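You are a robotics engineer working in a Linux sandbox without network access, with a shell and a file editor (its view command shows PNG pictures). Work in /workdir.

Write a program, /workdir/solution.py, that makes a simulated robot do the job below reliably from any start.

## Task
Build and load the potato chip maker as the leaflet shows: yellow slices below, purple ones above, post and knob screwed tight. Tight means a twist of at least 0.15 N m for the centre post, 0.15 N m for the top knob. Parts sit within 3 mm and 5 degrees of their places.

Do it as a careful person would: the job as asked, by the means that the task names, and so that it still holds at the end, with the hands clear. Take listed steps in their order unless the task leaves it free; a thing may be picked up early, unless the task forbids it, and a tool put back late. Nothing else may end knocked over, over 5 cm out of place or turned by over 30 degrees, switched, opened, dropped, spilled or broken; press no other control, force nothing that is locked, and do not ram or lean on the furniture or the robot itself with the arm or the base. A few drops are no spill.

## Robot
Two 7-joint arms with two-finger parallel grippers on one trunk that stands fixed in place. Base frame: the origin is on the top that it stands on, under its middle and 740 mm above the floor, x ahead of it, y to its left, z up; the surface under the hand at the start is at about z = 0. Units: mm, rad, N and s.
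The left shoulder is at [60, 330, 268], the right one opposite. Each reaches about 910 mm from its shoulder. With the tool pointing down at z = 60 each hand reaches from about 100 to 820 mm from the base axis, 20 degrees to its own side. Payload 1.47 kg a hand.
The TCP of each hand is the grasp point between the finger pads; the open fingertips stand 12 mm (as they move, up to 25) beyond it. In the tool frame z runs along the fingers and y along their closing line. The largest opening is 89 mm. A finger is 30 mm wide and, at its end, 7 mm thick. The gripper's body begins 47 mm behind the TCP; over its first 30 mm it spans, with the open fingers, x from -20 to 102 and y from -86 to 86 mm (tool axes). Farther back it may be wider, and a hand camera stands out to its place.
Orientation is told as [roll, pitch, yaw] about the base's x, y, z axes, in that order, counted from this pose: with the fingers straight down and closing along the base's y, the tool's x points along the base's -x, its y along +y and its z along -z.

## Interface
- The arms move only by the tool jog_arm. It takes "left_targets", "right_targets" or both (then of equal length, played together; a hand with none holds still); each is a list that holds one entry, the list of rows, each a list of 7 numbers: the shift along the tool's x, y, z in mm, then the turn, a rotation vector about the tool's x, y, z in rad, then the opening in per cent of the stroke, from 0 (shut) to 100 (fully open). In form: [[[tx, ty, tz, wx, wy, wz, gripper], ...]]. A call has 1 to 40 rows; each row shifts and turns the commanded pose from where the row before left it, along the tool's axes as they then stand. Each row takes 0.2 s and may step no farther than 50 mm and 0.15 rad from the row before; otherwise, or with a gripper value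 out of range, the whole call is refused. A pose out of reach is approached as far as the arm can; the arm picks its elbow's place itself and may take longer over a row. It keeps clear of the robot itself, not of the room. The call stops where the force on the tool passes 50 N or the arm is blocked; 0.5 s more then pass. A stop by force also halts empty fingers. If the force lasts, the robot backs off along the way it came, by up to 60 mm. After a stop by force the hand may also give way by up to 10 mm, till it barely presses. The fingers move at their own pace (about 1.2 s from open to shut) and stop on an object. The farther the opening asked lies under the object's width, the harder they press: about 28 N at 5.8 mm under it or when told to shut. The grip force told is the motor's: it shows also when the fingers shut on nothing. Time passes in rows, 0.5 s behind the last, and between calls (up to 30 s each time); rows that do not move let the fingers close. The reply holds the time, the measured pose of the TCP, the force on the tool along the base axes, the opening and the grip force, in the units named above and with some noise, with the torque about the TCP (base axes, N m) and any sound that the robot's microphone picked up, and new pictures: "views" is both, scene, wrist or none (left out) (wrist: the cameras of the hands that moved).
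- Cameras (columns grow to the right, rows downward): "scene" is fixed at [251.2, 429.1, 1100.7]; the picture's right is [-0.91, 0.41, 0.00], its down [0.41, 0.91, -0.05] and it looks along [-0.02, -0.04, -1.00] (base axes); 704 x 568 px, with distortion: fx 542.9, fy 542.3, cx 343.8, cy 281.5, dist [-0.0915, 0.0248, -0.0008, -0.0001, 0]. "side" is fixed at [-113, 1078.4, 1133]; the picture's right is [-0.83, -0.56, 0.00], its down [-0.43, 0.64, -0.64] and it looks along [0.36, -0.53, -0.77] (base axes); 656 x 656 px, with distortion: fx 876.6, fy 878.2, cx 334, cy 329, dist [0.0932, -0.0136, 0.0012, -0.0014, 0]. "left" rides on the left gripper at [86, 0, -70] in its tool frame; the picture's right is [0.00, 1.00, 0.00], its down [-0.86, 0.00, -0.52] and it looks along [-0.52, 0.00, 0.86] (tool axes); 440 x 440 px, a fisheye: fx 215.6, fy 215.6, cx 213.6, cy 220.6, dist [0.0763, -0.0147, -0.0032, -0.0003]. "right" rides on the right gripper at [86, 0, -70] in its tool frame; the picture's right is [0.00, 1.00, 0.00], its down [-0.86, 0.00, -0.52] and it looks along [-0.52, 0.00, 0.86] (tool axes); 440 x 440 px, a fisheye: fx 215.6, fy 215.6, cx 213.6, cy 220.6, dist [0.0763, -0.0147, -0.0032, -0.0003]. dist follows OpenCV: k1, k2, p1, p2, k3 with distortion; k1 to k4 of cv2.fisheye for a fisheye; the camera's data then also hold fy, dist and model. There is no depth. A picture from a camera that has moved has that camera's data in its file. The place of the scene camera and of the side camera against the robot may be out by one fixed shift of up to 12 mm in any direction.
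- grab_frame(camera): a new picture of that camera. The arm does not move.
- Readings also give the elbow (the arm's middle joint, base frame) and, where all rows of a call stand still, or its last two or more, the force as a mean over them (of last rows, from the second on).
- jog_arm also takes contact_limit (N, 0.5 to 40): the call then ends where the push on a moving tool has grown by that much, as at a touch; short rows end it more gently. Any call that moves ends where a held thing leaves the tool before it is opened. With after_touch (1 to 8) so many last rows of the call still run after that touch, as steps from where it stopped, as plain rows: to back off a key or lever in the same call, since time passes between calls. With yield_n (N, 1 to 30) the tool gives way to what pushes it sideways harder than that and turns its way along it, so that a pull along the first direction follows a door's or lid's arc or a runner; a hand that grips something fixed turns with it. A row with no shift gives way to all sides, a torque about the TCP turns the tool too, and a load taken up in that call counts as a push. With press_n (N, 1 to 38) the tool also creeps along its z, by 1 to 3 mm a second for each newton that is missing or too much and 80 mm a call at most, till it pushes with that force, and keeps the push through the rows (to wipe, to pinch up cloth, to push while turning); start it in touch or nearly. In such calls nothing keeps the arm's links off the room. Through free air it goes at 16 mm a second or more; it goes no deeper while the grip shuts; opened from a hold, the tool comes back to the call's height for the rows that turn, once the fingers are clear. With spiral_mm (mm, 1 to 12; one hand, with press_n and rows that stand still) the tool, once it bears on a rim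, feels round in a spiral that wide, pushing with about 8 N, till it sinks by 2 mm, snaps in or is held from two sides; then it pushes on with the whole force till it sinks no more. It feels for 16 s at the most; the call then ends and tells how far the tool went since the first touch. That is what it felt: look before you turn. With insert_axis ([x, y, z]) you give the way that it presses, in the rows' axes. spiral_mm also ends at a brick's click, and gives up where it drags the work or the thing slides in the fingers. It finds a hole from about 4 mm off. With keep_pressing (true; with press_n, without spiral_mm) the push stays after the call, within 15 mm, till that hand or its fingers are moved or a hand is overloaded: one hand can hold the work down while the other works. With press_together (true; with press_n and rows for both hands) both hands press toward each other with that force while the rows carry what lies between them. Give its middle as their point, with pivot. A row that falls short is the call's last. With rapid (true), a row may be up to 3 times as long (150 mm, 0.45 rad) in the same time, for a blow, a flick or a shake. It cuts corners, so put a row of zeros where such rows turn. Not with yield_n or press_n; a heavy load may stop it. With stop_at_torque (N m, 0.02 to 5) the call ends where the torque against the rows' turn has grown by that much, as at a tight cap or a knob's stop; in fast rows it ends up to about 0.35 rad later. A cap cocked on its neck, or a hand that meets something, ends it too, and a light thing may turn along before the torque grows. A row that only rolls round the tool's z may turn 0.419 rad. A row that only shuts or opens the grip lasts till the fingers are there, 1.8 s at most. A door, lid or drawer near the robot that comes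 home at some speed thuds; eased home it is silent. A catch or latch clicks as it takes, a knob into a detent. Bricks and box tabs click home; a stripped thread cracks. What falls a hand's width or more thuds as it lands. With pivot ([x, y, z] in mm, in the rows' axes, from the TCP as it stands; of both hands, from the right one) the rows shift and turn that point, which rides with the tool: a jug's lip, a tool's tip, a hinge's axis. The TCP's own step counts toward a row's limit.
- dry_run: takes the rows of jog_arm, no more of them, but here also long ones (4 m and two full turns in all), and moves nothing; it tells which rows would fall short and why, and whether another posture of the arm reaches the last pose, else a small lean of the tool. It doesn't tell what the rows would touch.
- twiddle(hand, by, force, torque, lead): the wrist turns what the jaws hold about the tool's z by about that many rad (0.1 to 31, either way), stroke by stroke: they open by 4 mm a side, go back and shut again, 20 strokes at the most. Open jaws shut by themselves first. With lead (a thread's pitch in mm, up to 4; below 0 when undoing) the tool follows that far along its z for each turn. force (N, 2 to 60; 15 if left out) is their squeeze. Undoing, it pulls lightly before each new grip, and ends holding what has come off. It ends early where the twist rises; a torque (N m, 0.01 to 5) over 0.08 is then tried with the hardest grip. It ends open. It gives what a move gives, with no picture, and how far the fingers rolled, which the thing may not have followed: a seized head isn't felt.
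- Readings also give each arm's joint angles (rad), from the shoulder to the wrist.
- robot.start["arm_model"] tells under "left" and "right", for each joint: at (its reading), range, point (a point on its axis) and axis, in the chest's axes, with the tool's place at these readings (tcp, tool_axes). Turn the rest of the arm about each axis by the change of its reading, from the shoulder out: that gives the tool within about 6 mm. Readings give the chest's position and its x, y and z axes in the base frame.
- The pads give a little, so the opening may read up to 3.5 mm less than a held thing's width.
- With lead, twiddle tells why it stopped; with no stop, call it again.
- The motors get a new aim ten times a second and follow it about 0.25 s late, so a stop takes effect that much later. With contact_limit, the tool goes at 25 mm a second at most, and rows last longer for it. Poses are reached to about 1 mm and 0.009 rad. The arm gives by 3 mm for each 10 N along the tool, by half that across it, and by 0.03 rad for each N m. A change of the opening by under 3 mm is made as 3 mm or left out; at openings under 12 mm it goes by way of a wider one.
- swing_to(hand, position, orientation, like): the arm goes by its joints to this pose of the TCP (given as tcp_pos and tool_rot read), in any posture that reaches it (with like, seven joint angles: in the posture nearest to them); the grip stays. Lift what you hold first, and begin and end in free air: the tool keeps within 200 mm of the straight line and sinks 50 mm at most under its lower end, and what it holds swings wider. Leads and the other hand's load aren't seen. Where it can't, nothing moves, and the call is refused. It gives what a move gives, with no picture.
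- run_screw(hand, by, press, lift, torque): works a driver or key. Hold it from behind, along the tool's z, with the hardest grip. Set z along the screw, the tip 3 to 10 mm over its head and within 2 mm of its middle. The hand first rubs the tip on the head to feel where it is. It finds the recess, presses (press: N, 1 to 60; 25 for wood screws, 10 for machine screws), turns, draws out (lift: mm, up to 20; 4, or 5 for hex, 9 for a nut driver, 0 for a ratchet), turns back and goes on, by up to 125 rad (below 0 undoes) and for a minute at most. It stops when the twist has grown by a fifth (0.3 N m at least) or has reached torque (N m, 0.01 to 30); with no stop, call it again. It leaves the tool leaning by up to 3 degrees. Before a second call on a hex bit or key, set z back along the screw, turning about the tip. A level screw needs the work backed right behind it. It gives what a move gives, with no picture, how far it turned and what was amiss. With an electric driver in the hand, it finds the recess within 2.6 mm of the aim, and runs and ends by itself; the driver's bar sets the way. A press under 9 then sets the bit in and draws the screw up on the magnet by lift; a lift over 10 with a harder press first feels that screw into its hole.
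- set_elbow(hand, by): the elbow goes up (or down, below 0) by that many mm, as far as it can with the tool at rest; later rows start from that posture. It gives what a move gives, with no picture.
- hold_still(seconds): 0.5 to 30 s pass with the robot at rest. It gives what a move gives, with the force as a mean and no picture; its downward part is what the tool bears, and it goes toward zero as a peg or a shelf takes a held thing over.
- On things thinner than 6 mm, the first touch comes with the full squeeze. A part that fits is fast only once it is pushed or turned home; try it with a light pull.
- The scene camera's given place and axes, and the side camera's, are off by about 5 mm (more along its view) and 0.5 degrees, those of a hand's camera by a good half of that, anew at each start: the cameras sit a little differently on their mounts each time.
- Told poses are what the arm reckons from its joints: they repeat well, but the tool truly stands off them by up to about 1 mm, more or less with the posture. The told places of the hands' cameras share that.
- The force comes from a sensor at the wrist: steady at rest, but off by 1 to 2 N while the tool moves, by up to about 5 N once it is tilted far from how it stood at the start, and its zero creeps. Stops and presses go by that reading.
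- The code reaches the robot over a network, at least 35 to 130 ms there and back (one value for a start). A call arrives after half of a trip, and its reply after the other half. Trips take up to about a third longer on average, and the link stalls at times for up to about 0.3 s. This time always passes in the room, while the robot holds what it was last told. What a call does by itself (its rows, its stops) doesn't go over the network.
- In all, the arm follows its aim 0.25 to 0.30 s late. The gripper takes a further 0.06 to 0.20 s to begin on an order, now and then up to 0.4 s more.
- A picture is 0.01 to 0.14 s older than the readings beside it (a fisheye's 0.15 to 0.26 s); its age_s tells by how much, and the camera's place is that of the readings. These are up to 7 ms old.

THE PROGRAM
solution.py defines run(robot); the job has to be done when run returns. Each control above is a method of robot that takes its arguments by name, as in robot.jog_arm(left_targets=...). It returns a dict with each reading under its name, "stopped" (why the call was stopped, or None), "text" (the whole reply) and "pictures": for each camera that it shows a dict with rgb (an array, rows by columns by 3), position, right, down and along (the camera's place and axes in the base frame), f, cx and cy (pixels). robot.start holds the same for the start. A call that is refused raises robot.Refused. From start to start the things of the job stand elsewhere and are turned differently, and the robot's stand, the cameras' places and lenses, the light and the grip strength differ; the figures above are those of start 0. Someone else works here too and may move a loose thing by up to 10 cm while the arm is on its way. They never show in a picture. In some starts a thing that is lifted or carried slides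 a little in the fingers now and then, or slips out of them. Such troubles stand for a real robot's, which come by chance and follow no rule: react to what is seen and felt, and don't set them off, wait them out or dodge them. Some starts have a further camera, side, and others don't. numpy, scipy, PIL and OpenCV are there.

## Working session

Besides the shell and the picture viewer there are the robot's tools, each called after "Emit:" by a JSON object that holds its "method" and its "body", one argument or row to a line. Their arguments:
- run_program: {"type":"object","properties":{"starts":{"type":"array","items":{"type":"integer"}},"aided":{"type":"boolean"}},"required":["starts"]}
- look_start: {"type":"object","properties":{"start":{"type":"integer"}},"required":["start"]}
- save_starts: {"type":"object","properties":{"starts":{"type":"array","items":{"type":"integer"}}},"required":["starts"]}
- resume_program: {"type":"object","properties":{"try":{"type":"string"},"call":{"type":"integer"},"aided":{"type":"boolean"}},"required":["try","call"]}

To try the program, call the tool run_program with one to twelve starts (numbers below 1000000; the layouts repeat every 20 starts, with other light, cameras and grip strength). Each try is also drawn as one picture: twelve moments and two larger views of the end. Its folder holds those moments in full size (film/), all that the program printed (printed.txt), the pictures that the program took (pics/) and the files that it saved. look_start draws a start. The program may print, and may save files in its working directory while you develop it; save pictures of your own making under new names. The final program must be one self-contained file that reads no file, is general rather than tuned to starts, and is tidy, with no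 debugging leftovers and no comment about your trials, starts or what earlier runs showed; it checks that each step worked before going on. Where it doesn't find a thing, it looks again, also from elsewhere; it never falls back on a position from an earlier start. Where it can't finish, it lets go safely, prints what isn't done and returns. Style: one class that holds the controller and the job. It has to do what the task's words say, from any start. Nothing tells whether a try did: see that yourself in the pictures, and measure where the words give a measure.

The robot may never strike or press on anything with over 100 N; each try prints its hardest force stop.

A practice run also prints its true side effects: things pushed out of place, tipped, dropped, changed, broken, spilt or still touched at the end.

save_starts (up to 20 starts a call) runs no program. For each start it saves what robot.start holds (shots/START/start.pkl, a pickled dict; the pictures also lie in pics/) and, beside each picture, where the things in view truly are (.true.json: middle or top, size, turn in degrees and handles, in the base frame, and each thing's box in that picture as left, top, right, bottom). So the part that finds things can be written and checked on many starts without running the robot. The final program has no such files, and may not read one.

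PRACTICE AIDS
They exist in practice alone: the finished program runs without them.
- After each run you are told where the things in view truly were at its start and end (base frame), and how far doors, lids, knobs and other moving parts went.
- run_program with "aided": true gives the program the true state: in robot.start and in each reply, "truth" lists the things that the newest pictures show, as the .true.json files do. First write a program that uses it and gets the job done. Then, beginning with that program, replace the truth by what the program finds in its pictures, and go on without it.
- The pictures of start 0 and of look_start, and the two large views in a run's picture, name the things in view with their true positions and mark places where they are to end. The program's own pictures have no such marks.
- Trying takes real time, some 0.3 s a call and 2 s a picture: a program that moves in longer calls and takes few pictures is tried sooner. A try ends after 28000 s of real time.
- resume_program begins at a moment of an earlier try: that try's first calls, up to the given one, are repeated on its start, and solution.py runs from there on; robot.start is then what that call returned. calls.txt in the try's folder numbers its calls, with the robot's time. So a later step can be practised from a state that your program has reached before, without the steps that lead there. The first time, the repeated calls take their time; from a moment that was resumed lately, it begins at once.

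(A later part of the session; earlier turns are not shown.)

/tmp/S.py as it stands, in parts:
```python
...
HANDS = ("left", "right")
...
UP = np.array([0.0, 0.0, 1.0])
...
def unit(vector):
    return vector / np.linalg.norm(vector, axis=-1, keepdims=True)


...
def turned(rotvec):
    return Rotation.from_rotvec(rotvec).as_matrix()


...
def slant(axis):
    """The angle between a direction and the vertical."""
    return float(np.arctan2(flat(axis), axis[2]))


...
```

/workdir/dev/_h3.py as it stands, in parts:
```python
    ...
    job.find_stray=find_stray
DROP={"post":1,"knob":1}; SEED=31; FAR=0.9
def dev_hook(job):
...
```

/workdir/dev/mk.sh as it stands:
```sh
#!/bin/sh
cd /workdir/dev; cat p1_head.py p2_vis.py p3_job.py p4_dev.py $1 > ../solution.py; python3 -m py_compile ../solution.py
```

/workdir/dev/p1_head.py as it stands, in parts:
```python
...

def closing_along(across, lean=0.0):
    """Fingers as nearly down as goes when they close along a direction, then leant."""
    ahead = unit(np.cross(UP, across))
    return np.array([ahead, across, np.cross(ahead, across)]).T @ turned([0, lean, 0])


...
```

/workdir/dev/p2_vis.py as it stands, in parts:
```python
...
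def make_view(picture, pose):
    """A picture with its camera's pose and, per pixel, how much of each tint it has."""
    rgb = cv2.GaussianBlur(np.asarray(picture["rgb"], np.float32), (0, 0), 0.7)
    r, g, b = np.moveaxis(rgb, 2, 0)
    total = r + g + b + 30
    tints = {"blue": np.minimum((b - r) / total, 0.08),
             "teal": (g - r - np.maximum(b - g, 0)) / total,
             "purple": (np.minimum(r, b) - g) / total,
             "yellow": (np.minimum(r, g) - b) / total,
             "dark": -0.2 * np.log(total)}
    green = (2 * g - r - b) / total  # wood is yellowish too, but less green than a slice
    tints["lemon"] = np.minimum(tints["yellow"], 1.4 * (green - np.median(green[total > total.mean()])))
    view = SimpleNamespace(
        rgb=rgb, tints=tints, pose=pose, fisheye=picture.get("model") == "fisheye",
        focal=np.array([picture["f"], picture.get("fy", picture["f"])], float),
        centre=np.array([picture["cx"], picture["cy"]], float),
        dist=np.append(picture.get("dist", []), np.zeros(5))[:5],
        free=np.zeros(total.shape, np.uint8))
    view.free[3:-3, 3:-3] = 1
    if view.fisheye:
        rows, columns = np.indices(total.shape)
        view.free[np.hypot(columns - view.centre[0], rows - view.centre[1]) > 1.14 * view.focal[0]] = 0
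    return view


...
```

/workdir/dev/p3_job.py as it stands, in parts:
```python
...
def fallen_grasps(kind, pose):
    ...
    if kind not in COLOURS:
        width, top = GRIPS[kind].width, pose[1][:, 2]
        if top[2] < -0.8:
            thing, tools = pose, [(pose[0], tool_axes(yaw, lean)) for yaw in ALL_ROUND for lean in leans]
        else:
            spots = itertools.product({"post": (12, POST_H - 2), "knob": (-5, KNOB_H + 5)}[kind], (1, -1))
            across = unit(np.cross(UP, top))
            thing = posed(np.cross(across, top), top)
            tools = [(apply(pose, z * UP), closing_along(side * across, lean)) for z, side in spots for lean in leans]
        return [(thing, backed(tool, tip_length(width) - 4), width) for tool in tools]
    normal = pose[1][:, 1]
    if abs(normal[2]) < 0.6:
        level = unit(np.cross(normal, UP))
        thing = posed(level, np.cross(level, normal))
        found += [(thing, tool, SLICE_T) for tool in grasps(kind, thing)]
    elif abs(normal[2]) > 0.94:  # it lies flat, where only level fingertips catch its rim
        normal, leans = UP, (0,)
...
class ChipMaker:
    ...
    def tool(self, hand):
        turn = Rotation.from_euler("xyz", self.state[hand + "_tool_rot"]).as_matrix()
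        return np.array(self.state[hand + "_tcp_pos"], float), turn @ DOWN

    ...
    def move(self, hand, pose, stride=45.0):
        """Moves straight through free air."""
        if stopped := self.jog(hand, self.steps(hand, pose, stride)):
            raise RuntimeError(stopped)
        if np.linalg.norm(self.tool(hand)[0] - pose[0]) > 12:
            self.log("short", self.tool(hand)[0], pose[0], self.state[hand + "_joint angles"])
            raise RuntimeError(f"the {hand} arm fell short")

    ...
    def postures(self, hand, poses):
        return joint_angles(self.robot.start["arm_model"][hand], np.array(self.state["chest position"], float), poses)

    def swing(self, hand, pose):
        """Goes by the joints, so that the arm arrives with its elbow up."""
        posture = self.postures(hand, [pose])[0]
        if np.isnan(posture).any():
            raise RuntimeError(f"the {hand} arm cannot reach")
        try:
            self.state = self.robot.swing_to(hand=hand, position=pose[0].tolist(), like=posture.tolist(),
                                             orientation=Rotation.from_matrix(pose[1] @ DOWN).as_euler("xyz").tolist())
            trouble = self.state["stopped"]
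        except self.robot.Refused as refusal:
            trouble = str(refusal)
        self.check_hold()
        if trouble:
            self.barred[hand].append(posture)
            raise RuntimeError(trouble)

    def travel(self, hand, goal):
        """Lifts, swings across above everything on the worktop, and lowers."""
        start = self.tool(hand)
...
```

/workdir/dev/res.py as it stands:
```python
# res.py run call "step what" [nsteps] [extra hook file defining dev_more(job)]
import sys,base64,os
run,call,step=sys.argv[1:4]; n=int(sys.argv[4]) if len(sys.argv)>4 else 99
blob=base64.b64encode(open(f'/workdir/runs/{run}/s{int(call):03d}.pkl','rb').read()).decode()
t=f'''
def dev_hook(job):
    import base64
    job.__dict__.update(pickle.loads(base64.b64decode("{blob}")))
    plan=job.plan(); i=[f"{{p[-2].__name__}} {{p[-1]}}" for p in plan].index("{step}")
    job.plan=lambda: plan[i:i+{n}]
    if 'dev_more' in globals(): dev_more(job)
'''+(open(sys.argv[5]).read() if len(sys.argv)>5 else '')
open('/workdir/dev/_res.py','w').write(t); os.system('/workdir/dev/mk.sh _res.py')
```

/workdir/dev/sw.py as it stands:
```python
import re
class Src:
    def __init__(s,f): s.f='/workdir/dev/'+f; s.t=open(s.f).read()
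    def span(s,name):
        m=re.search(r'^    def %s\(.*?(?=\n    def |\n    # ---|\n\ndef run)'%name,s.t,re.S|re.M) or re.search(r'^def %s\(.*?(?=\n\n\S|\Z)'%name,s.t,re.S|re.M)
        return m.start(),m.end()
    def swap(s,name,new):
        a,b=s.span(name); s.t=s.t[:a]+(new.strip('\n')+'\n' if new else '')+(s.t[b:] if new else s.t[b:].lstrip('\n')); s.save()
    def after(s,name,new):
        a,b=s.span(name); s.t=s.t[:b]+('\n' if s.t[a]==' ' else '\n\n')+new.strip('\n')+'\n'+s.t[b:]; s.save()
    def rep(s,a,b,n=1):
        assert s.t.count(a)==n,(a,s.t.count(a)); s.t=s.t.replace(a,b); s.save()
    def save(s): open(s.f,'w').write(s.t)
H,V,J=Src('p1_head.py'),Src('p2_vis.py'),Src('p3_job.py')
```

```bash
cd /workdir/runs; f(){ grep -v "the force on the tool changed\|stroke\|STEP\|lower\|width\|truth" $1/log.txt | sed 's/np.float32//g; s/array//g' | cut -c1-190; }; echo 600; f 063_start600 | grep -A18 "DROP knob"; echo 602; f 063_start602 | grep -A24 "DROP knob"; for r in 606 611 607 613; do echo $r; f 063_start$r | grep "slip on knob\|meet" | cut -c1-70;  f 063_start$r | grep stands | tail -1; done
```

```text
600
[182 302.1] DROP knob 0.36 [258.19 160.57 200.  ]
[183 304.7]   jog_arm {'heard': 'thud'}
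[184 306.3] SETBACK the knob slipped out of the fingers
[190 318.0] stray knob [265.4 178.8   0. ] [(([259.8, 167.4,  -0.8]), 1, 1.0, (0.87))]
[197 331.3] confirm knob [260.4 167.3   0.2] 0.0 1.0 0.94
[202 337.0] grab knob left miss [-0.5 -0.2 -0.9] [0.642, -0.23, 0.051, 2.997, 0.035, 0.377, 0.136]
[208 344.5] in hand knob [-0.1 -0.  -0.3] [ 0.  -0.7 -0. ] 0.48 0.87
[208 344.5] see ring 1 [321.9 310.6  86.4] 90.2 0.7 0.91
[211 350.7] tip knob 0.05 [0.0, 0.0, 0.5]
[214 353.6] in hand knob [ 0.1 -0.  -0.5] [ 0.  -0.4 -0. ] 0.48 0.89
[214 353.6] see ring 1 [321.8 310.7  86.2] 90.2 0.71 0.9
[217 358.6] slip on knob -0.6 [0.71 0.92 0.6 ] [0.4, -1.3, 0.4]
[220 362.3] confirm dish [321.2 309.9   0. ] 0.0 1.0 0.79
[220 362.3] stands [321.13 309.98 110.  ] 1.0 0.91
cpu 9
602
[224 355.6] DROP knob 0.05 [ 214.71 -306.59  179.72]
[225 358.0]   jog_arm {'heard': 'thud'}
[226 359.6] SETBACK the knob slipped out of the fingers
[233 372.5] stray knob [ 260.  -296.2    0. ] [(([  73. , -117.2,   24.9]), 174, 0.54, (0.75))]
[239 385.5] stray knob [ 260.   -117.17    0.  ] [(([  72.3, -119.2,   25.9]), 179, 0.83, (0.81))]
[242 391.5] pick right 27.6 2.76 [1.29 0.09 3.16] 0.88 yaw -1.57 slant 0.25
[250 401.8] pick down -0.1 [1.8  0.01 4.81] [0.5, -0.3, 0.1]
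[253 405.4] in hand knob [-0.9  0.1  0.9] [-0.2 -1.3  0. ] 0.67 0.82
[256] REFUSED swing_to it found no way there; nothing moved
[256 409.4] SETBACK it found no way there; nothing moved
[257] REFUSED swing_to it found no way there; nothing moved
[257 409.4] SETBACK it found no way there; nothing moved
[258] REFUSED swing_to it found no way there; nothing moved
[258 409.4] SETBACK it found no way there; nothing moved
[259] REFUSED swing_to it found no way there; nothing moved
[259 409.4] SETBACK it found no way there; nothing moved
[260] REFUSED swing_to it found no way there; nothing moved
[260 409.4] SETBACK it found no way there; nothing moved
[261] REFUSED swing_to it found no way there; nothing moved
[261 409.4] SETBACK it found no way there; nothing moved
[262] REFUSED swing_to it found no way there; nothing moved
[262 409.4] SETBACK it found no way there; nothing moved
[263] REFUSED swing_to it found no way there; nothing moved
[263 409.4] SETBACK it found no way there; nothing moved
cpu 11
606
[87 146.1] meet -0.92 [-0.43 -0.26  0.37] [0.634, 0.0, 0.262, 2.054, 1
[258 422.8] slip on knob -0.6 [-0.29  0.42  0.75] [0.7, -0.5, -0.1]
[268 439.2] stands [ 288.58 -122.    110.52] 1.0 0.96
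611
[201 355.8] meet -0.78 [0.11 0.42 0.15] [0.686, 0.016, 0.215, 1.986, 0
[444 795.2] meet -0.76 [-0.85 -0.35  0.38] [0.796, 0.005, 0.093, 2.023
[462 826.9] slip on knob -0.5 [1.17 0.85 0.5 ] [0.9, -3.7, 0.2]
[472 845.3] stands [338.57 136.87 110.82] 1.0 0.89
607
[274 453.8] meet -0.79 [ 0.14 -0.19  0.34] [0.688, -0.003, 0.199, 2.03
[292 484.4] slip on knob -0.5 [0.57 1.01 0.5 ] [-1.3, 0.4, 0.4]
[296 488.9] stands [337.53 -73.68 109.37] 1.0 0.94
613
[313 541.0] meet -0.79 [-0.81 -0.22 -0.54] [-0.091, -0.52, -0.003, 2.4
[331 570.0] slip on knob 5.3 [ 0.17  0.05 -5.3 ] [0.1, -0.5, 0.3]
[340 580.6] slip on knob -0.4 [0.83 0.51 0.4 ] [0.0, -0.2, -0.1]
[344 585.3] stands [331.33 115.15 109.47] 1.0 0.82
```

```bash
cd /workdir/dev; python3 - <<'E'
from sw import *
S=H if 'def closing_along' in H.t else V
S.after('closing_along','''
def righted(tool):
    """A tool pose with its fingers turned down to 45 degrees, if they are nearly level."""
    back = -tool[1][:, 2]
    if slant(back) < 1.1:
        return tool
    return tool[0], turned((slant(back) - np.pi / 4) * unit(np.cross(back, UP))) @ tool[1]
''')
J.rep('''        """Goes by the joints, so that the arm arrives with its elbow up."""
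        posture = self.postures(hand, [pose])[0]
''','''        """Goes by the joints, so that the arm arrives with its elbow up."""
        start, pose = self.tool(hand), righted(goal)
        if righted(start) is not start:
            self.move(hand, righted(start))
        posture = self.postures(hand, [pose])[0]
''')
J.rep("    def swing(self, hand, pose):","    def swing(self, hand, goal):")
J.rep('''            self.barred[hand].append(posture)
            raise RuntimeError(trouble)
''','''            self.barred[hand].append(posture)
            raise RuntimeError(trouble)
        if pose is not goal:
            self.move(hand, goal)
''')
E
ls ../runs/063_start602/s2*.pkl | tr '\n' ' '; sed -n 250,258p ../runs/063_start602/calls.txt; cat > _e.py <<'E'
def dev_more(job):
    job.barred={h:[] for h in HANDS}
E
python3 res.py 063_start602 256 "screw_on knob" 1 _e.py
```

```text
../runs/063_start602/s209.pkl ../runs/063_start602/s227.pkl ../runs/063_start602/s256.pkl ../runs/063_start602/s257.pkl ../runs/063_start602/s258.pkl ../runs/063_start602/s259.pkl ../runs/063_start602/s260.pkl ../runs/063_start602/s261.pkl ../runs/063_start602/s262.pkl ../runs/063_start602/s263.pkl ../runs/063_start602/s269.pkl 250 401.8 s jog_arm
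251 403.2 s jog_arm
252 404.6 s jog_arm
253 405.4 s jog_arm
254 406.8 s jog_arm
255 409.4 s swing_to
256 412.8 s swing_to
257 413.8 s jog_arm
258 420.0 s jog_arm
```

Emit:
{"method": "resume_program", "body": {
  "try": "063_start602",
  "call": 255,
  "aided": true
}}

```text
start 602: the program ran to its end; ended at 663 s after 147 calls; force stops 0; side effects: none; picture: runs/064_start602/film.png
truly, at the start (base frame, mm): drip dish middle [326.0, -33.0, 21.0], turned -166.0 degrees; slotted ring middle [243.0, -446.0, 13.0], turned -79.0 degrees; yellow potato slice middle [217.0, 248.0, 28.0], turned -85.0 degrees; yellow potato slice middle [261.0, 252.0, 28.0], turned -85.0 degrees; yellow potato slice middle [305.0, 256.0, 28.0], turned -85.0 degrees; yellow potato slice middle [349.0, 259.0, 28.0], turned -85.0 degrees; yellow potato slice middle [393.0, 263.0, 28.0], turned -85.0 degrees; yellow potato slice middle [437.0, 267.0, 28.0], turned -85.0 degrees; slotted ring middle [373.0, -329.0, 13.0], turned -79.0 degrees; purple potato slice middle [211.0, 328.0, 28.0], turned -85.0 degrees; purple potato slice middle [254.0, 332.0, 28.0], turned -85.0 degrees; purple potato slice middle [298.0, 335.0, 28.0], turned -85.0 degrees; purple potato slice middle [342.0, 339.0, 28.0], turned -85.0 degrees; purple potato slice middle [386.0, 343.0, 28.0], turned -85.0 degrees; purple potato slice middle [430.0, 346.0, 28.0], turned -85.0 degrees; centre post middle [412.0, -453.0, 49.0], turned 101.0 degrees
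truly, at the end (base frame, mm): drip dish middle [326.0, -33.0, 21.0], turned -166.0 degrees; slotted ring middle [327.0, -33.0, 19.0], turned 37.0 degrees; yellow potato slice middle [217.0, 248.0, 28.0], turned -85.0 degrees; yellow potato slice middle [261.0, 252.0, 28.0], turned -85.0 degrees; yellow potato slice middle [305.0, 256.0, 28.0], turned -85.0 degrees; yellow potato slice middle [349.0, 259.0, 28.0], turned -85.0 degrees; yellow potato slice middle [393.0, 263.0, 28.0], turned -85.0 degrees; yellow potato slice middle [437.0, 267.0, 28.0], turned -85.0 degrees; slotted ring middle [326.0, -33.0, 95.0], turned -23.0 degrees; purple potato slice middle [211.0, 328.0, 28.0], turned -85.0 degrees; purple potato slice middle [254.0, 332.0, 28.0], turned -85.0 degrees; purple potato slice middle [298.0, 335.0, 28.0], turned -85.0 degrees; purple potato slice middle [342.0, 339.0, 28.0], turned -85.0 degrees; purple potato slice middle [386.0, 343.0, 28.0], turned -85.0 degrees; purple potato slice middle [430.0, 346.0, 28.0], turned -85.0 degrees; centre post middle [326.0, -33.0, 72.0], turned 180.0 degrees
```

```bash
cd /workdir/runs; grep -v "the force on the tool changed\|STEP\|lower" 064_start602/log.txt | cut -c1-200 | (head -12; echo ...; tail -8); cd ../dev; sed -i 's/SEED=31; FAR=0.9/SEED=47; FAR=1.0/' _h3.py; ./mk.sh _h3.py
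```

```text
[3 415.8] in hand knob [-0.7  0.2  0.7] [-0.3 -0.7 -0. ] 0.67 0.97
[14 429.9] meet 1.44 [0.16 0.31 0.24] [0.749, 0.017, 0.016, 2.253, 2.021, 0.922, -2.374] [-0.332, -0.246, -0.105, 2.524, 1.169, 1.777, 0.796] 
[15 431.5] width 27.5 27.9 [0.5, -0.8, 0.5]
[25 449.5] in hand knob [ 0.5 -0.1 -1.2] [ 0.2  0.5 -0. ] 0.58 0.93
[25 449.5] see ring 1 [327.3 -31.3  86. ] 40.1 0.71 0.94
[28 456.0] tip knob -2.06 [-0.1, -0.1, 0.6]
[31 458.6] in hand knob [ 0.5 -0.1 -1.2] [0.2 0.4 0. ] 0.58 0.93
[31 458.6] see ring 1 [327.1 -31.4  86.1] 40.3 0.71 0.91
[37 466.5] slip on knob -0.4 [ 0.02 -0.04  0.4 ] [-1.2, 0.8, 2.5]
[41 470.9] confirm dish [326.8 -31.    0. ] 0.0 1.0 0.98
[41 470.9] stands [326.75 -31.1  109.39] 1.0 0.92
[52 488.8] stroke 3.15 [327.22 -31.97 125.3 ] [-1.3, 0.8, 3.4] [0.04, 0.01, 0.01]
...
```

Emit:
{"method": "run_program", "body": {
  "starts": [621,624,625,628,630,632,635,638],
  "aided": true
}}

```text
start 621: the program ran to its end; ended at 170 s after 96 calls; force stops 0; side effects: none; picture: runs/065_start621/film.png
truly, at the start (base frame, mm): drip dish middle [347.0, 353.0, 21.0], turned 86.0 degrees; slotted ring middle [247.0, -131.0, 13.0], turned -84.0 degrees; yellow potato slice middle [212.0, 646.0, 28.0], turned -104.0 degrees; yellow potato slice middle [255.0, 636.0, 28.0], turned -104.0 degrees; yellow potato slice middle [298.0, 625.0, 28.0], turned -104.0 degrees; yellow potato slice middle [340.0, 614.0, 28.0], turned -104.0 degrees; yellow potato slice middle [383.0, 603.0, 28.0], turned -104.0 degrees; yellow potato slice middle [426.0, 593.0, 28.0], turned -104.0 degrees; slotted ring middle [387.0, -26.0, 13.0], turned -84.0 degrees; purple potato slice middle [232.0, 724.0, 28.0], turned -104.0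 degrees; purple potato slice middle [275.0, 713.0, 28.0], turned -104.0 degrees; purple potato slice middle [317.0, 703.0, 28.0], turned -104.0 degrees; purple potato slice middle [360.0, 692.0, 28.0], turned -104.0 degrees; purple potato slice middle [403.0, 681.0, 28.0], turned -104.0 degrees; purple potato slice middle [445.0, 670.0, 28.0], turned -104.0 degrees; centre post middle [415.0, -154.0, 49.0], turned 96.0 degrees
truly, at the end (base frame, mm): drip dish middle [347.0, 353.0, 21.0], turned 86.0 degrees; slotted ring middle [247.0, -131.0, 13.0], turned -84.0 degrees; yellow potato slice middle [212.0, 646.0, 28.0], turned -104.0 degrees; yellow potato slice middle [255.0, 636.0, 28.0], turned -104.0 degrees; yellow potato slice middle [298.0, 625.0, 28.0], turned -104.0 degrees; yellow potato slice middle [340.0, 614.0, 28.0], turned -104.0 degrees; yellow potato slice middle [383.0, 603.0, 28.0], turned -104.0 degrees; yellow potato slice middle [426.0, 593.0, 28.0], turned -104.0 degrees; slotted ring middle [347.0, 354.0, 19.0], turned -24.0 degrees; purple potato slice middle [232.0, 724.0, 28.0], turned -104.0 degrees; purple potato slice middle [275.0, 713.0, 28.0], turned -104.0 degrees; purple potato slice middle [317.0, 703.0, 28.0], turned -104.0 degrees; purple potato slice middle [360.0, 692.0, 28.0], turned -104.0 degrees; purple potato slice middle [403.0, 681.0, 28.0], turned -104.0 degrees; purple potato slice middle [445.0, 670.0, 28.0], turned -104.0 degrees; centre post middle [374.0, 318.0, 30.0], turned -142.0 degrees
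Setback: the post slipped out of the fingers.
Setback: the place is out of reach.
Setback: the place is out of reach.
Setback: the place is out of reach.
Setback: the place is out of reach.
Setback: the place is out of reach.
Setback: the place is out of reach.
Setback: the place is out of reach.
Setback: the place is out of reach.
Setback: it found no way there; nothing moved.
Setback: it found no way there; nothing moved.
Not done: screwing the centre post tight, putting the upper ring on, screwing the top knob tight.

start 624: the program ran to its end; ended at 584 s after 336 calls; force stops 0; side effects: none; picture: runs/065_start624/film.png
truly, at the start (base frame, mm): drip dish middle [342.0, 1.0, 21.0], turned -159.0 degrees; slotted ring middle [269.0, -412.0, 13.0], turned -92.0 degrees; yellow potato slice middle [224.0, 361.0, 28.0], turned -108.0 degrees; yellow potato slice middle [266.0, 347.0, 28.0], turned -108.0 degrees; yellow potato slice middle [308.0, 334.0, 28.0], turned -108.0 degrees; yellow potato slice middle [350.0, 321.0, 28.0], turned -108.0 degrees; yellow potato slice middle [392.0, 307.0, 28.0], turned -108.0 degrees; yellow potato slice middle [433.0, 294.0, 28.0], turned -108.0 degrees; slotted ring middle [422.0, -327.0, 13.0], turned -92.0 degrees; purple potato slice middle [248.0, 437.0, 28.0], turned -108.0 degrees; purple potato slice middle [290.0, 424.0, 28.0], turned -108.0 degrees; purple potato slice middle [332.0, 410.0, 28.0], turned -108.0 degrees; purple potato slice middle [374.0, 397.0, 28.0], turned -108.0 degrees; purple potato slice middle [416.0, 383.0, 28.0], turned -108.0 degrees; purple potato slice middle [458.0, 370.0, 28.0], turned -108.0 degrees; centre post middle [432.0, -458.0, 49.0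], turned 88.0 degrees
truly, at the end (base frame, mm): drip dish middle [342.0, 2.0, 21.0], turned -159.0 degrees; slotted ring middle [342.0, 2.0, 95.0], turned -17.0 degrees; yellow potato slice middle [224.0, 361.0, 28.0], turned -108.0 degrees; yellow potato slice middle [266.0, 347.0, 28.0], turned -108.0 degrees; yellow potato slice middle [308.0, 334.0, 28.0], turned -108.0 degrees; yellow potato slice middle [350.0, 321.0, 28.0], turned -108.0 degrees; yellow potato slice middle [392.0, 307.0, 28.0], turned -108.0 degrees; yellow potato slice middle [433.0, 294.0, 28.0], turned -108.0 degrees; slotted ring middle [342.0, 3.0, 19.0], turned -20.0 degrees; purple potato slice middle [248.0, 437.0, 28.0], turned -108.0 degrees; purple potato slice middle [290.0, 424.0, 28.0], turned -108.0 degrees; purple potato slice middle [332.0, 410.0, 28.0], turned -108.0 degrees; purple potato slice middle [374.0, 397.0, 28.0], turned -108.0 degrees; purple potato slice middle [416.0, 383.0, 28.0], turned -108.0 degrees; purple potato slice middle [458.0, 370.0, 28.0], turned -108.0 degrees; centre post middle [342.0, 2.0, 73.0], turned 136.0 degrees
Setback: the post slipped out of the fingers.
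Setback: the knob slipped out of the fingers.
Setback: the knob had to be laid aside for a better grip.

start 625: the program ran to its end; ended at 795 s after 462 calls; force stops 0; side effects: none; picture: runs/065_start625/film.png
truly, at the start (base frame, mm): drip dish middle [281.0, 147.0, 21.0], turned 54.0 degrees; slotted ring middle [234.0, -209.0, 13.0], turned -93.0 degrees; yellow potato slice middle [173.0, 512.0, 28.0], turned -98.0 degrees; yellow potato slice middle [217.0, 506.0, 28.0], turned -98.0 degrees; yellow potato slice middle [260.0, 500.0, 28.0], turned -98.0 degrees; yellow potato slice middle [304.0, 494.0, 28.0], turned -98.0 degrees; yellow potato slice middle [348.0, 488.0, 28.0], turned -98.0 degrees; yellow potato slice middle [391.0, 482.0, 28.0], turned -98.0 degrees; slotted ring middle [390.0, -128.0, 13.0], turned -93.0 degrees; purple potato slice middle [184.0, 591.0, 28.0], turned -98.0 degrees; purple potato slice middle [228.0, 585.0, 28.0], turned -98.0 degrees; purple potato slice middle [271.0, 579.0, 28.0], turned -98.0 degrees; purple potato slice middle [315.0, 573.0, 28.0], turned -98.0 degrees; purple potato slice middle [358.0, 567.0, 28.0], turned -98.0 degrees; purple potato slice middle [402.0, 561.0, 28.0], turned -98.0 degrees; centre post middle [397.0, -259.0, 49.0], turned 87.0 degrees
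truly, at the end (base frame, mm): drip dish middle [281.0, 147.0, 21.0], turned 54.0 degrees; slotted ring middle [281.0, 147.0, 95.0], turned -66.0 degrees; yellow potato slice middle [173.0, 512.0, 28.0], turned -98.0 degrees; yellow potato slice middle [217.0, 506.0, 28.0], turned -98.0 degrees; yellow potato slice middle [260.0, 500.0, 28.0], turned -98.0 degrees; yellow potato slice middle [304.0, 494.0, 28.0], turned -98.0 degrees; yellow potato slice middle [348.0, 488.0, 28.0], turned -98.0 degrees; yellow potato slice middle [391.0, 482.0, 28.0], turned -98.0 degrees; slotted ring middle [281.0, 146.0, 19.0], turned -69.0 degrees; purple potato slice middle [184.0, 591.0, 28.0], turned -98.0 degrees; purple potato slice middle [228.0, 585.0, 28.0], turned -98.0 degrees; purple potato slice middle [271.0, 579.0, 28.0], turned -98.0 degrees; purple potato slice middle [315.0, 573.0, 28.0], turned -98.0 degrees; purple potato slice middle [358.0, 567.0, 28.0], turned -98.0 degrees; purple potato slice middle [402.0, 561.0, 28.0], turned -98.0 degrees; centre post middle [281.0, 147.0, 73.0], turned -45.0 degrees
Setback: the post slipped out of the fingers.
Setback: the fingers met something on their way round the post.
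Setback: the fingers missed the post.
Setback: the post had to be laid aside for a better grip.
Setback: the knob slipped out of the fingers.
Setback: the fingers met something on their way round the knob.
Setback: the fingers met something on their way round the knob.
Setback: the fingers met something on their way round the knob.

start 628: the program ran to its end; ended at 557 s after 334 calls; force stops 0; side effects: none; picture: runs/065_start628/film.png
truly, at the start (base frame, mm): drip dish middle [330.0, -1.0, 21.0], turned 86.0 degrees; slotted ring middle [234.0, -375.0, 13.0], turned -87.0 degrees; yellow potato slice middle [245.0, 340.0, 28.0], turned -82.0 degrees; yellow potato slice middle [289.0, 346.0, 28.0], turned -82.0 degrees; yellow potato slice middle [332.0, 352.0, 28.0], turned -82.0 degrees; yellow potato slice middle [376.0, 358.0, 28.0], turned -82.0 degrees; yellow potato slice middle [419.0, 364.0, 28.0], turned -82.0 degrees; yellow potato slice middle [463.0, 369.0, 28.0], turned -82.0 degrees; slotted ring middle [380.0, -278.0, 13.0], turned -87.0 degrees; purple potato slice middle [234.0, 419.0, 28.0], turned -82.0 degrees; purple potato slice middle [278.0, 425.0, 28.0], turned -82.0 degrees; purple potato slice middle [321.0, 431.0, 28.0], turned -82.0 degrees; purple potato slice middle [365.0, 437.0, 28.0], turned -82.0 degrees; purple potato slice middle [409.0, 443.0, 28.0], turned -82.0 degrees; purple potato slice middle [452.0, 449.0, 28.0], turned -82.0 degrees; centre post middle [401.0, -407.0, 49.0], turned 93.0 degrees
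truly, at the end (base frame, mm): drip dish middle [330.0, -1.0, 21.0], turned 85.0 degrees; slotted ring middle [330.0, 0.0, 19.0], turned -21.0 degrees; yellow potato slice middle [245.0, 340.0, 28.0], turned -82.0 degrees; yellow potato slice middle [289.0, 346.0, 28.0], turned -82.0 degrees; yellow potato slice middle [332.0, 352.0, 28.0], turned -82.0 degrees; yellow potato slice middle [376.0, 358.0, 28.0], turned -82.0 degrees; yellow potato slice middle [419.0, 364.0, 28.0], turned -82.0 degrees; yellow potato slice middle [463.0, 369.0, 28.0], turned -82.0 degrees; slotted ring middle [331.0, 0.0, 95.0], turned -18.0 degrees; purple potato slice middle [234.0, 419.0, 28.0], turned -82.0 degrees; purple potato slice middle [278.0, 425.0, 28.0], turned -82.0 degrees; purple potato slice middle [321.0, 431.0, 28.0], turned -82.0 degrees; purple potato slice middle [365.0, 437.0, 28.0], turned -82.0 degrees; purple potato slice middle [409.0, 443.0, 28.0], turned -82.0 degrees; purple potato slice middle [452.0, 449.0, 28.0], turned -82.0 degrees; centre post middle [330.0, -1.0, 73.0], turned 100.0 degrees
Setback: the post slipped out of the fingers.
Setback: the knob slipped out of the fingers.

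start 630: the program ran to its end; ended at 170 s after 101 calls; force stops 0; side effects: none; picture: runs/065_start630/film.png
truly, at the start (base frame, mm): drip dish middle [288.0, 358.0, 21.0], turned 31.0 degrees; slotted ring middle [177.0, -52.0, 13.0], turned -92.0 degrees; yellow potato slice middle [165.0, 613.0, 28.0], turned -89.0 degrees; yellow potato slice middle [209.0, 614.0, 28.0], turned -89.0 degrees; yellow potato slice middle [253.0, 615.0, 28.0], turned -89.0 degrees; yellow potato slice middle [297.0, 615.0, 28.0], turned -89.0 degrees; yellow potato slice middle [341.0, 616.0, 28.0], turned -89.0 degrees; yellow potato slice middle [385.0, 617.0, 28.0], turned -89.0 degrees; slotted ring middle [331.0, 32.0, 13.0], turned -92.0 degrees; purple potato slice middle [164.0, 693.0, 28.0], turned -89.0 degrees; purple potato slice middle [208.0, 694.0, 28.0], turned -89.0 degrees; purple potato slice middle [252.0, 695.0, 28.0], turned -89.0 degrees; purple potato slice middle [296.0, 695.0, 28.0], turned -89.0 degrees; purple potato slice middle [340.0, 696.0, 28.0], turned -89.0 degrees; purple potato slice middle [384.0, 697.0, 28.0], turned -89.0 degrees; centre post middle [340.0, -99.0, 49.0], turned 88.0 degrees
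truly, at the end (base frame, mm): drip dish middle [288.0, 358.0, 21.0], turned 31.0 degrees; slotted ring middle [288.0, 359.0, 19.0], turned -82.0 degrees; yellow potato slice middle [165.0, 613.0, 28.0], turned -89.0 degrees; yellow potato slice middle [209.0, 614.0, 28.0], turned -89.0 degrees; yellow potato slice middle [253.0, 615.0, 28.0], turned -89.0 degrees; yellow potato slice middle [297.0, 615.0, 28.0], turned -89.0 degrees; yellow potato slice middle [341.0, 616.0, 28.0], turned -89.0 degrees; yellow potato slice middle [385.0, 617.0, 28.0], turned -89.0 degrees; slotted ring middle [331.0, 32.0, 13.0], turned -92.0 degrees; purple potato slice middle [164.0, 693.0, 28.0], turned -89.0 degrees; purple potato slice middle [208.0, 694.0, 28.0], turned -89.0 degrees; purple potato slice middle [252.0, 695.0, 28.0], turned -89.0 degrees; purple potato slice middle [296.0, 695.0, 28.0], turned -89.0 degrees; purple potato slice middle [340.0, 696.0, 28.0], turned -89.0 degrees; purple potato slice middle [384.0, 697.0, 28.0], turned -89.0 degrees; centre post middle [364.0, 30.0, 28.0], turned -152.0 degrees
Setback: the post slipped out of the fingers.
Setback: the place is out of reach.
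Setback: the place is out of reach.
Setback: the place is out of reach.
Setback: the place is out of reach.
Setback: the place is out of reach.
Setback: the place is out of reach.
Setback: the place is out of reach.
Setback: the place is out of reach.
Not done: screwing the centre post tight, putting the upper ring on, screwing the top knob tight.

start 632: the program ran to its end; ended at 444 s after 276 calls; force stops 0; side effects: none; picture: runs/065_start632/film.png
truly, at the start (base frame, mm): drip dish middle [328.0, 284.0, 21.0], turned 170.0 degrees; slotted ring middle [267.0, -201.0, 13.0], turned -97.0 degrees; yellow potato slice middle [232.0, 568.0, 28.0], turned -96.0 degrees; yellow potato slice middle [276.0, 563.0, 28.0], turned -96.0 degrees; yellow potato slice middle [320.0, 559.0, 28.0], turned -96.0 degrees; yellow potato slice middle [364.0, 554.0, 28.0], turned -96.0 degrees; yellow potato slice middle [408.0, 550.0, 28.0], turned -96.0 degrees; yellow potato slice middle [451.0, 546.0, 28.0], turned -96.0 degrees; slotted ring middle [426.0, -129.0, 13.0], turned -97.0 degrees; purple potato slice middle [240.0, 647.0, 28.0], turned -96.0 degrees; purple potato slice middle [284.0, 643.0, 28.0], turned -96.0 degrees; purple potato slice middle [328.0, 638.0, 28.0], turned -96.0 degrees; purple potato slice middle [372.0, 634.0, 28.0], turned -96.0 degrees; purple potato slice middle [416.0, 630.0, 28.0], turned -96.0 degrees; purple potato slice middle [459.0, 625.0, 28.0], turned -96.0 degrees; centre post middle [426.0, -260.0, 49.0], turned 83.0 degrees
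truly, at the end (base frame, mm): drip dish middle [328.0, 284.0, 21.0], turned 170.0 degrees; slotted ring middle [328.0, 284.0, 95.0], turned -35.0 degrees; yellow potato slice middle [232.0, 568.0, 28.0], turned -96.0 degrees; yellow potato slice middle [276.0, 563.0, 28.0], turned -96.0 degrees; yellow potato slice middle [320.0, 559.0, 28.0], turned -96.0 degrees; yellow potato slice middle [364.0, 554.0, 28.0], turned -96.0 degrees; yellow potato slice middle [408.0, 550.0, 28.0], turned -96.0 degrees; yellow potato slice middle [451.0, 546.0, 28.0], turned -96.0 degrees; slotted ring middle [328.0, 283.0, 19.0], turned -39.0 degrees; purple potato slice middle [240.0, 647.0, 28.0], turned -96.0 degrees; purple potato slice middle [284.0, 643.0, 28.0], turned -96.0 degrees; purple potato slice middle [328.0, 638.0, 28.0], turned -96.0 degrees; purple potato slice middle [372.0, 634.0, 28.0], turned -96.0 degrees; purple potato slice middle [416.0, 630.0, 28.0], turned -96.0 degrees; purple potato slice middle [459.0, 625.0, 28.0], turned -96.0 degrees; centre post middle [328.0, 284.0, 73.0], turned 150.0 degrees
Setback: the post slipped out of the fingers.
Setback: the knob slipped out of the fingers.
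Setback: it found no way there; nothing moved.
Setback: it found no way there; nothing moved.

start 635: the program ran to its end; ended at 397 s after 248 calls; force stops 0; side effects: none; picture: runs/065_start635/film.png
truly, at the start (base frame, mm): drip dish middle [348.0, 321.0, 21.0], turned -76.0 degrees; slotted ring middle [248.0, -60.0, 13.0], turned -92.0 degrees; yellow potato slice middle [235.0, 613.0, 28.0], turned -97.0 degrees; yellow potato slice middle [278.0, 607.0, 28.0], turned -97.0 degrees; yellow potato slice middle [322.0, 602.0, 28.0], turned -97.0 degrees; yellow potato slice middle [366.0, 597.0, 28.0], turned -97.0 degrees; yellow potato slice middle [409.0, 592.0, 28.0], turned -97.0 degrees; yellow potato slice middle [453.0, 587.0, 28.0], turned -97.0 degrees; slotted ring middle [402.0, 25.0, 13.0], turned -92.0 degrees; purple potato slice middle [244.0, 692.0, 28.0], turned -97.0 degrees; purple potato slice middle [288.0, 687.0, 28.0], turned -97.0 degrees; purple potato slice middle [331.0, 682.0, 28.0], turned -97.0 degrees; purple potato slice middle [375.0, 676.0, 28.0], turned -97.0 degrees; purple potato slice middle [419.0, 671.0, 28.0], turned -97.0 degrees; purple potato slice middle [462.0, 666.0, 28.0], turned -97.0 degrees; centre post middle [412.0, -106.0, 49.0], turned 88.0 degrees
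truly, at the end (base frame, mm): drip dish middle [348.0, 320.0, 21.0], turned -76.0 degrees; slotted ring middle [348.0, 321.0, 19.0], turned -31.0 degrees; yellow potato slice middle [235.0, 613.0, 28.0], turned -97.0 degrees; yellow potato slice middle [278.0, 607.0, 28.0], turned -97.0 degrees; yellow potato slice middle [322.0, 602.0, 28.0], turned -97.0 degrees; yellow potato slice middle [366.0, 597.0, 28.0], turned -97.0 degrees; yellow potato slice middle [409.0, 592.0, 28.0], turned -97.0 degrees; yellow potato slice middle [453.0, 587.0, 28.0], turned -97.0 degrees; slotted ring middle [348.0, 320.0, 95.0], turned -28.0 degrees; purple potato slice middle [244.0, 692.0, 28.0], turned -97.0 degrees; purple potato slice middle [288.0, 687.0, 28.0], turned -97.0 degrees; purple potato slice middle [331.0, 682.0, 28.0], turned -97.0 degrees; purple potato slice middle [375.0, 676.0, 28.0], turned -97.0 degrees; purple potato slice middle [419.0, 671.0, 28.0], turned -97.0 degrees; purple potato slice middle [462.0, 666.0, 28.0], turned -97.0 degrees; centre post middle [348.0, 320.0, 73.0], turned 139.0 degrees
Setback: the post slipped out of the fingers.
Setback: the knob slipped out of the fingers.
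Setback: the place is out of reach.
Setback: the place is out of reach.
Setback: the place is out of reach.
Setback: the place is out of reach.
Setback: the place is out of reach.
Setback: the place is out of reach.
Setback: the place is out of reach.
Setback: the place is out of reach.
Not done: screwing the top knob tight.

start 638: the program ran to its end; ended at 577 s after 336 calls; force stops 0; side effects: none; picture: runs/065_start638/film.png
truly, at the start (base frame, mm): drip dish middle [343.0, 99.0, 21.0], turned 169.0 degrees; slotted ring middle [255.0, -406.0, 13.0], turned -92.0 degrees; yellow potato slice middle [244.0, 330.0, 28.0], turned -86.0 degrees; yellow potato slice middle [288.0, 333.0, 28.0], turned -86.0 degrees; yellow potato slice middle [332.0, 337.0, 28.0], turned -86.0 degrees; yellow potato slice middle [376.0, 340.0, 28.0], turned -86.0 degrees; yellow potato slice middle [419.0, 343.0, 28.0], turned -86.0 degrees; yellow potato slice middle [463.0, 347.0, 28.0], turned -86.0 degrees; slotted ring middle [407.0, -321.0, 13.0], turned -92.0 degrees; purple potato slice middle [238.0, 410.0, 28.0], turned -86.0 degrees; purple potato slice middle [282.0, 413.0, 28.0], turned -86.0 degrees; purple potato slice middle [326.0, 416.0, 28.0], turned -86.0 degrees; purple potato slice middle [370.0, 420.0, 28.0], turned -86.0 degrees; purple potato slice middle [413.0, 423.0, 28.0], turned -86.0 degrees; purple potato slice middle [457.0, 426.0, 28.0], turned -86.0 degrees; centre post middle [418.0, -451.0, 49.0], turned 88.0 degrees
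truly, at the end (base frame, mm): drip dish middle [342.0, 98.0, 21.0], turned 171.0 degrees; slotted ring middle [342.0, 98.0, 19.0], turned -8.0 degrees; yellow potato slice middle [244.0, 330.0, 28.0], turned -86.0 degrees; yellow potato slice middle [288.0, 333.0, 28.0], turned -86.0 degrees; yellow potato slice middle [332.0, 337.0, 28.0], turned -86.0 degrees; yellow potato slice middle [376.0, 340.0, 28.0], turned -86.0 degrees; yellow potato slice middle [419.0, 343.0, 28.0], turned -86.0 degrees; yellow potato slice middle [463.0, 347.0, 28.0], turned -86.0 degrees; slotted ring middle [342.0, 99.0, 95.0], turned -6.0 degrees; purple potato slice middle [238.0, 410.0, 28.0], turned -86.0 degrees; purple potato slice middle [282.0, 413.0, 28.0], turned -86.0 degrees; purple potato slice middle [326.0, 416.0, 28.0], turned -86.0 degrees; purple potato slice middle [370.0, 420.0, 28.0], turned -86.0 degrees; purple potato slice middle [413.0, 423.0, 28.0], turned -86.0 degrees; purple potato slice middle [457.0, 426.0, 28.0], turned -86.0 degrees; centre post middle [342.0, 98.0, 73.0], turned 66.0 degrees
Setback: the post slipped out of the fingers.
Setback: the knob slipped out of the fingers.
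Setback: the knob had to be laid aside for a better grip.
```

```bash
cd /workdir/runs; f(){ grep -v "the force on the tool changed\|stroke\|lower\|width" $1/log.txt | sed 's/np.float32//g; s/array//g' | cut -c1-170; }; echo 621; f 065_start621 | grep -v STEP | grep -A9 "DROP post"; f 065_start621 | tail -10; echo 630; f 065_start630 | grep -v STEP| grep -A9 "DROP post"; echo 635; f 065_start635 | grep -v STEP | grep -A9 "DROP knob";  echo 632; f 065_start632 | grep -B3 -A4 "REFUSED"
```

```text
621
[49 79.5] DROP post 0.85 [357.2  275.59 200.  ]
[50 86.6]   jog_arm {'heard': 'thud'}
[51 88.4] SETBACK the post slipped out of the fingers
[57 100.1] stray post [354.1 297.2   0. ] [(([370.9, 270.2,  39. ]), 114, 1.0, (0.92))]
[57 100.1] stray truth [390.0, 233.0, 20.0] 113 -38.0 [-12.0, 52.0]
[60 106.2] pick left 26.6 2.66 [-0.06  0.06  0.32] 0.97 yaw -1.09 slant 0.0
[64 113.4] pick down 0.66 [-0.24  0.41  4.34] [0.6, 0.1, 0.1]
[67 117.2] in hand post [ 0.4  0.1 -0.1] [-0.2 -0.7 -0. ] 0.58 0.86
[70 121.6] in hand post [ 0.  -0.   0.1] [ 0.1 -0.8 -0. ] 0.55 0.96
[77 134.1] meet -0.99 [-0.66  0.08 -0.29] [-0.161, -0.49, -0.009, 2.468, 0.977, 1.48, 1.141] [0.654, -0.133, 0.145, 2.169, 1.236, 0.684, 1.52] 
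[80 138.9] STEP put_back
[84] REFUSED swing_to it found no way there; nothing moved
[84 143.8] SETBACK it found no way there; nothing moved
[84 143.8] STEP put_back
[85] REFUSED swing_to it found no way there; nothing moved
[85 143.8] SETBACK it found no way there; nothing moved
[86 147.1] STEP put_back
[92 161.0] STEP park left
[92 161.0] STEP park right
cpu 6
630
[55 85.1] DROP post 0.28 [325.72  29.01 200.  ]
[56 88.2]   jog_arm {'heard': 'thud'}
[57 90.1] SETBACK the post slipped out of the fingers
[63 102.0] stray post [323.6  49.8   0. ] [(([412.9,  60.5,  25.9]), 98, 1.0, (0.8)), (([393.4,  95.8,  21.3]), 85, 1.0, (0.48))]
[63 102.0] stray truth [391.0, 99.0, 21.0] 98 31.0 [-1.0, 43.0]
[66 109.7] pick left 26.6 2.66 [-0.1  -0.26  0.67] 0.72 yaw 2.07 slant 0.0
[72 118.5] pick down 3.95 [-0.47 -0.32  1.05] [-0.1, 0.3, 0.5]
[75 122.3] in hand post [-0.6 -0.  -0.2] [ 0.  -0.5  0. ] 0.6 0.88
[78 127.3] in hand post [ 0.4 -0.1 -1.5] [ 0.1 -0.4 -0. ] 0.57 0.88
[85 139.7] meet -0.86 [ 0.21  0.25 -0.48] [-0.098, -0.517, -0.007, 2.416, 0.853, 1.435, 1.255] [0.721, -0.115, 0.103, 2.103, 0.963, 0.689, 1.772] 
635
[199 314.0] DROP knob 0.0 [237.24  71.58 160.4 ]
[200 315.8]   jog_arm {'heard': 'thud'}
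[201 317.4] SETBACK the knob slipped out of the fingers
[208 330.2] stray knob [260.   70.7   0. ] [(([197.9,  77.9,  19.9]), 89, 1.0, (0.89))]
[211 336.9] pick left 27.6 2.76 [-0.28 -0.09 -1.01] 0.93 yaw 2.09 slant 0.0
[218 346.4] pick down 0.74 [-0.3  -0.34  4.26] [0.3, -0.5, -0.1]
[221 350.2] in hand knob [0.1 0.1 0.7] [-0.   0.4  0. ] 0.65 0.87
[224 354.6] in hand knob [0.3 0.1 0.5] [-0.   0.1 -0. ] 0.65 0.97
[232 366.8] meet -0.78 [ 0.23 -0.45 -0.03] [-0.082, -0.522, -0.005, 2.423, 0.782, 1.395, 1.276] [0.78, -0.045, 0.077, 2.03, 0.819, 0.693, 1.897] 
[235 371.4] SETBACK the place is out of reach
632
[220 360.1] in hand knob [-0.6 -0.1  0.3] [0.  0.3 0. ] 0.68 0.9
[223 364.1] in hand knob [-0.4  0.   0.1] [-0.   0.3  0. ] 0.68 1.0
[233 379.4] meet -0.79 [-0.21 -0.73  0.3 ] [-0.105, -0.517, -0.003, 2.421, 0.796, 1.414, 1.26] [0.784, -0.047, 0.073, 2.035, 0.836, 0.691, 1.887] 
[240] REFUSED swing_to it found no way there; nothing moved
[240 388.5] SETBACK it found no way there; nothing moved
[240 388.5] STEP screw_on knob
[241] REFUSED swing_to it found no way there; nothing moved
[241 388.5] SETBACK it found no way there; nothing moved
[242 390.5] STEP screw_on knob
[245 395.9] in hand knob [-0.1  0.  -0.6] [-0.  -0.1 -0. ] 0.61 0.95
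[245 395.9] see ring 1 [327.4 284.6  86.5] 84.9 0.72 0.89
```

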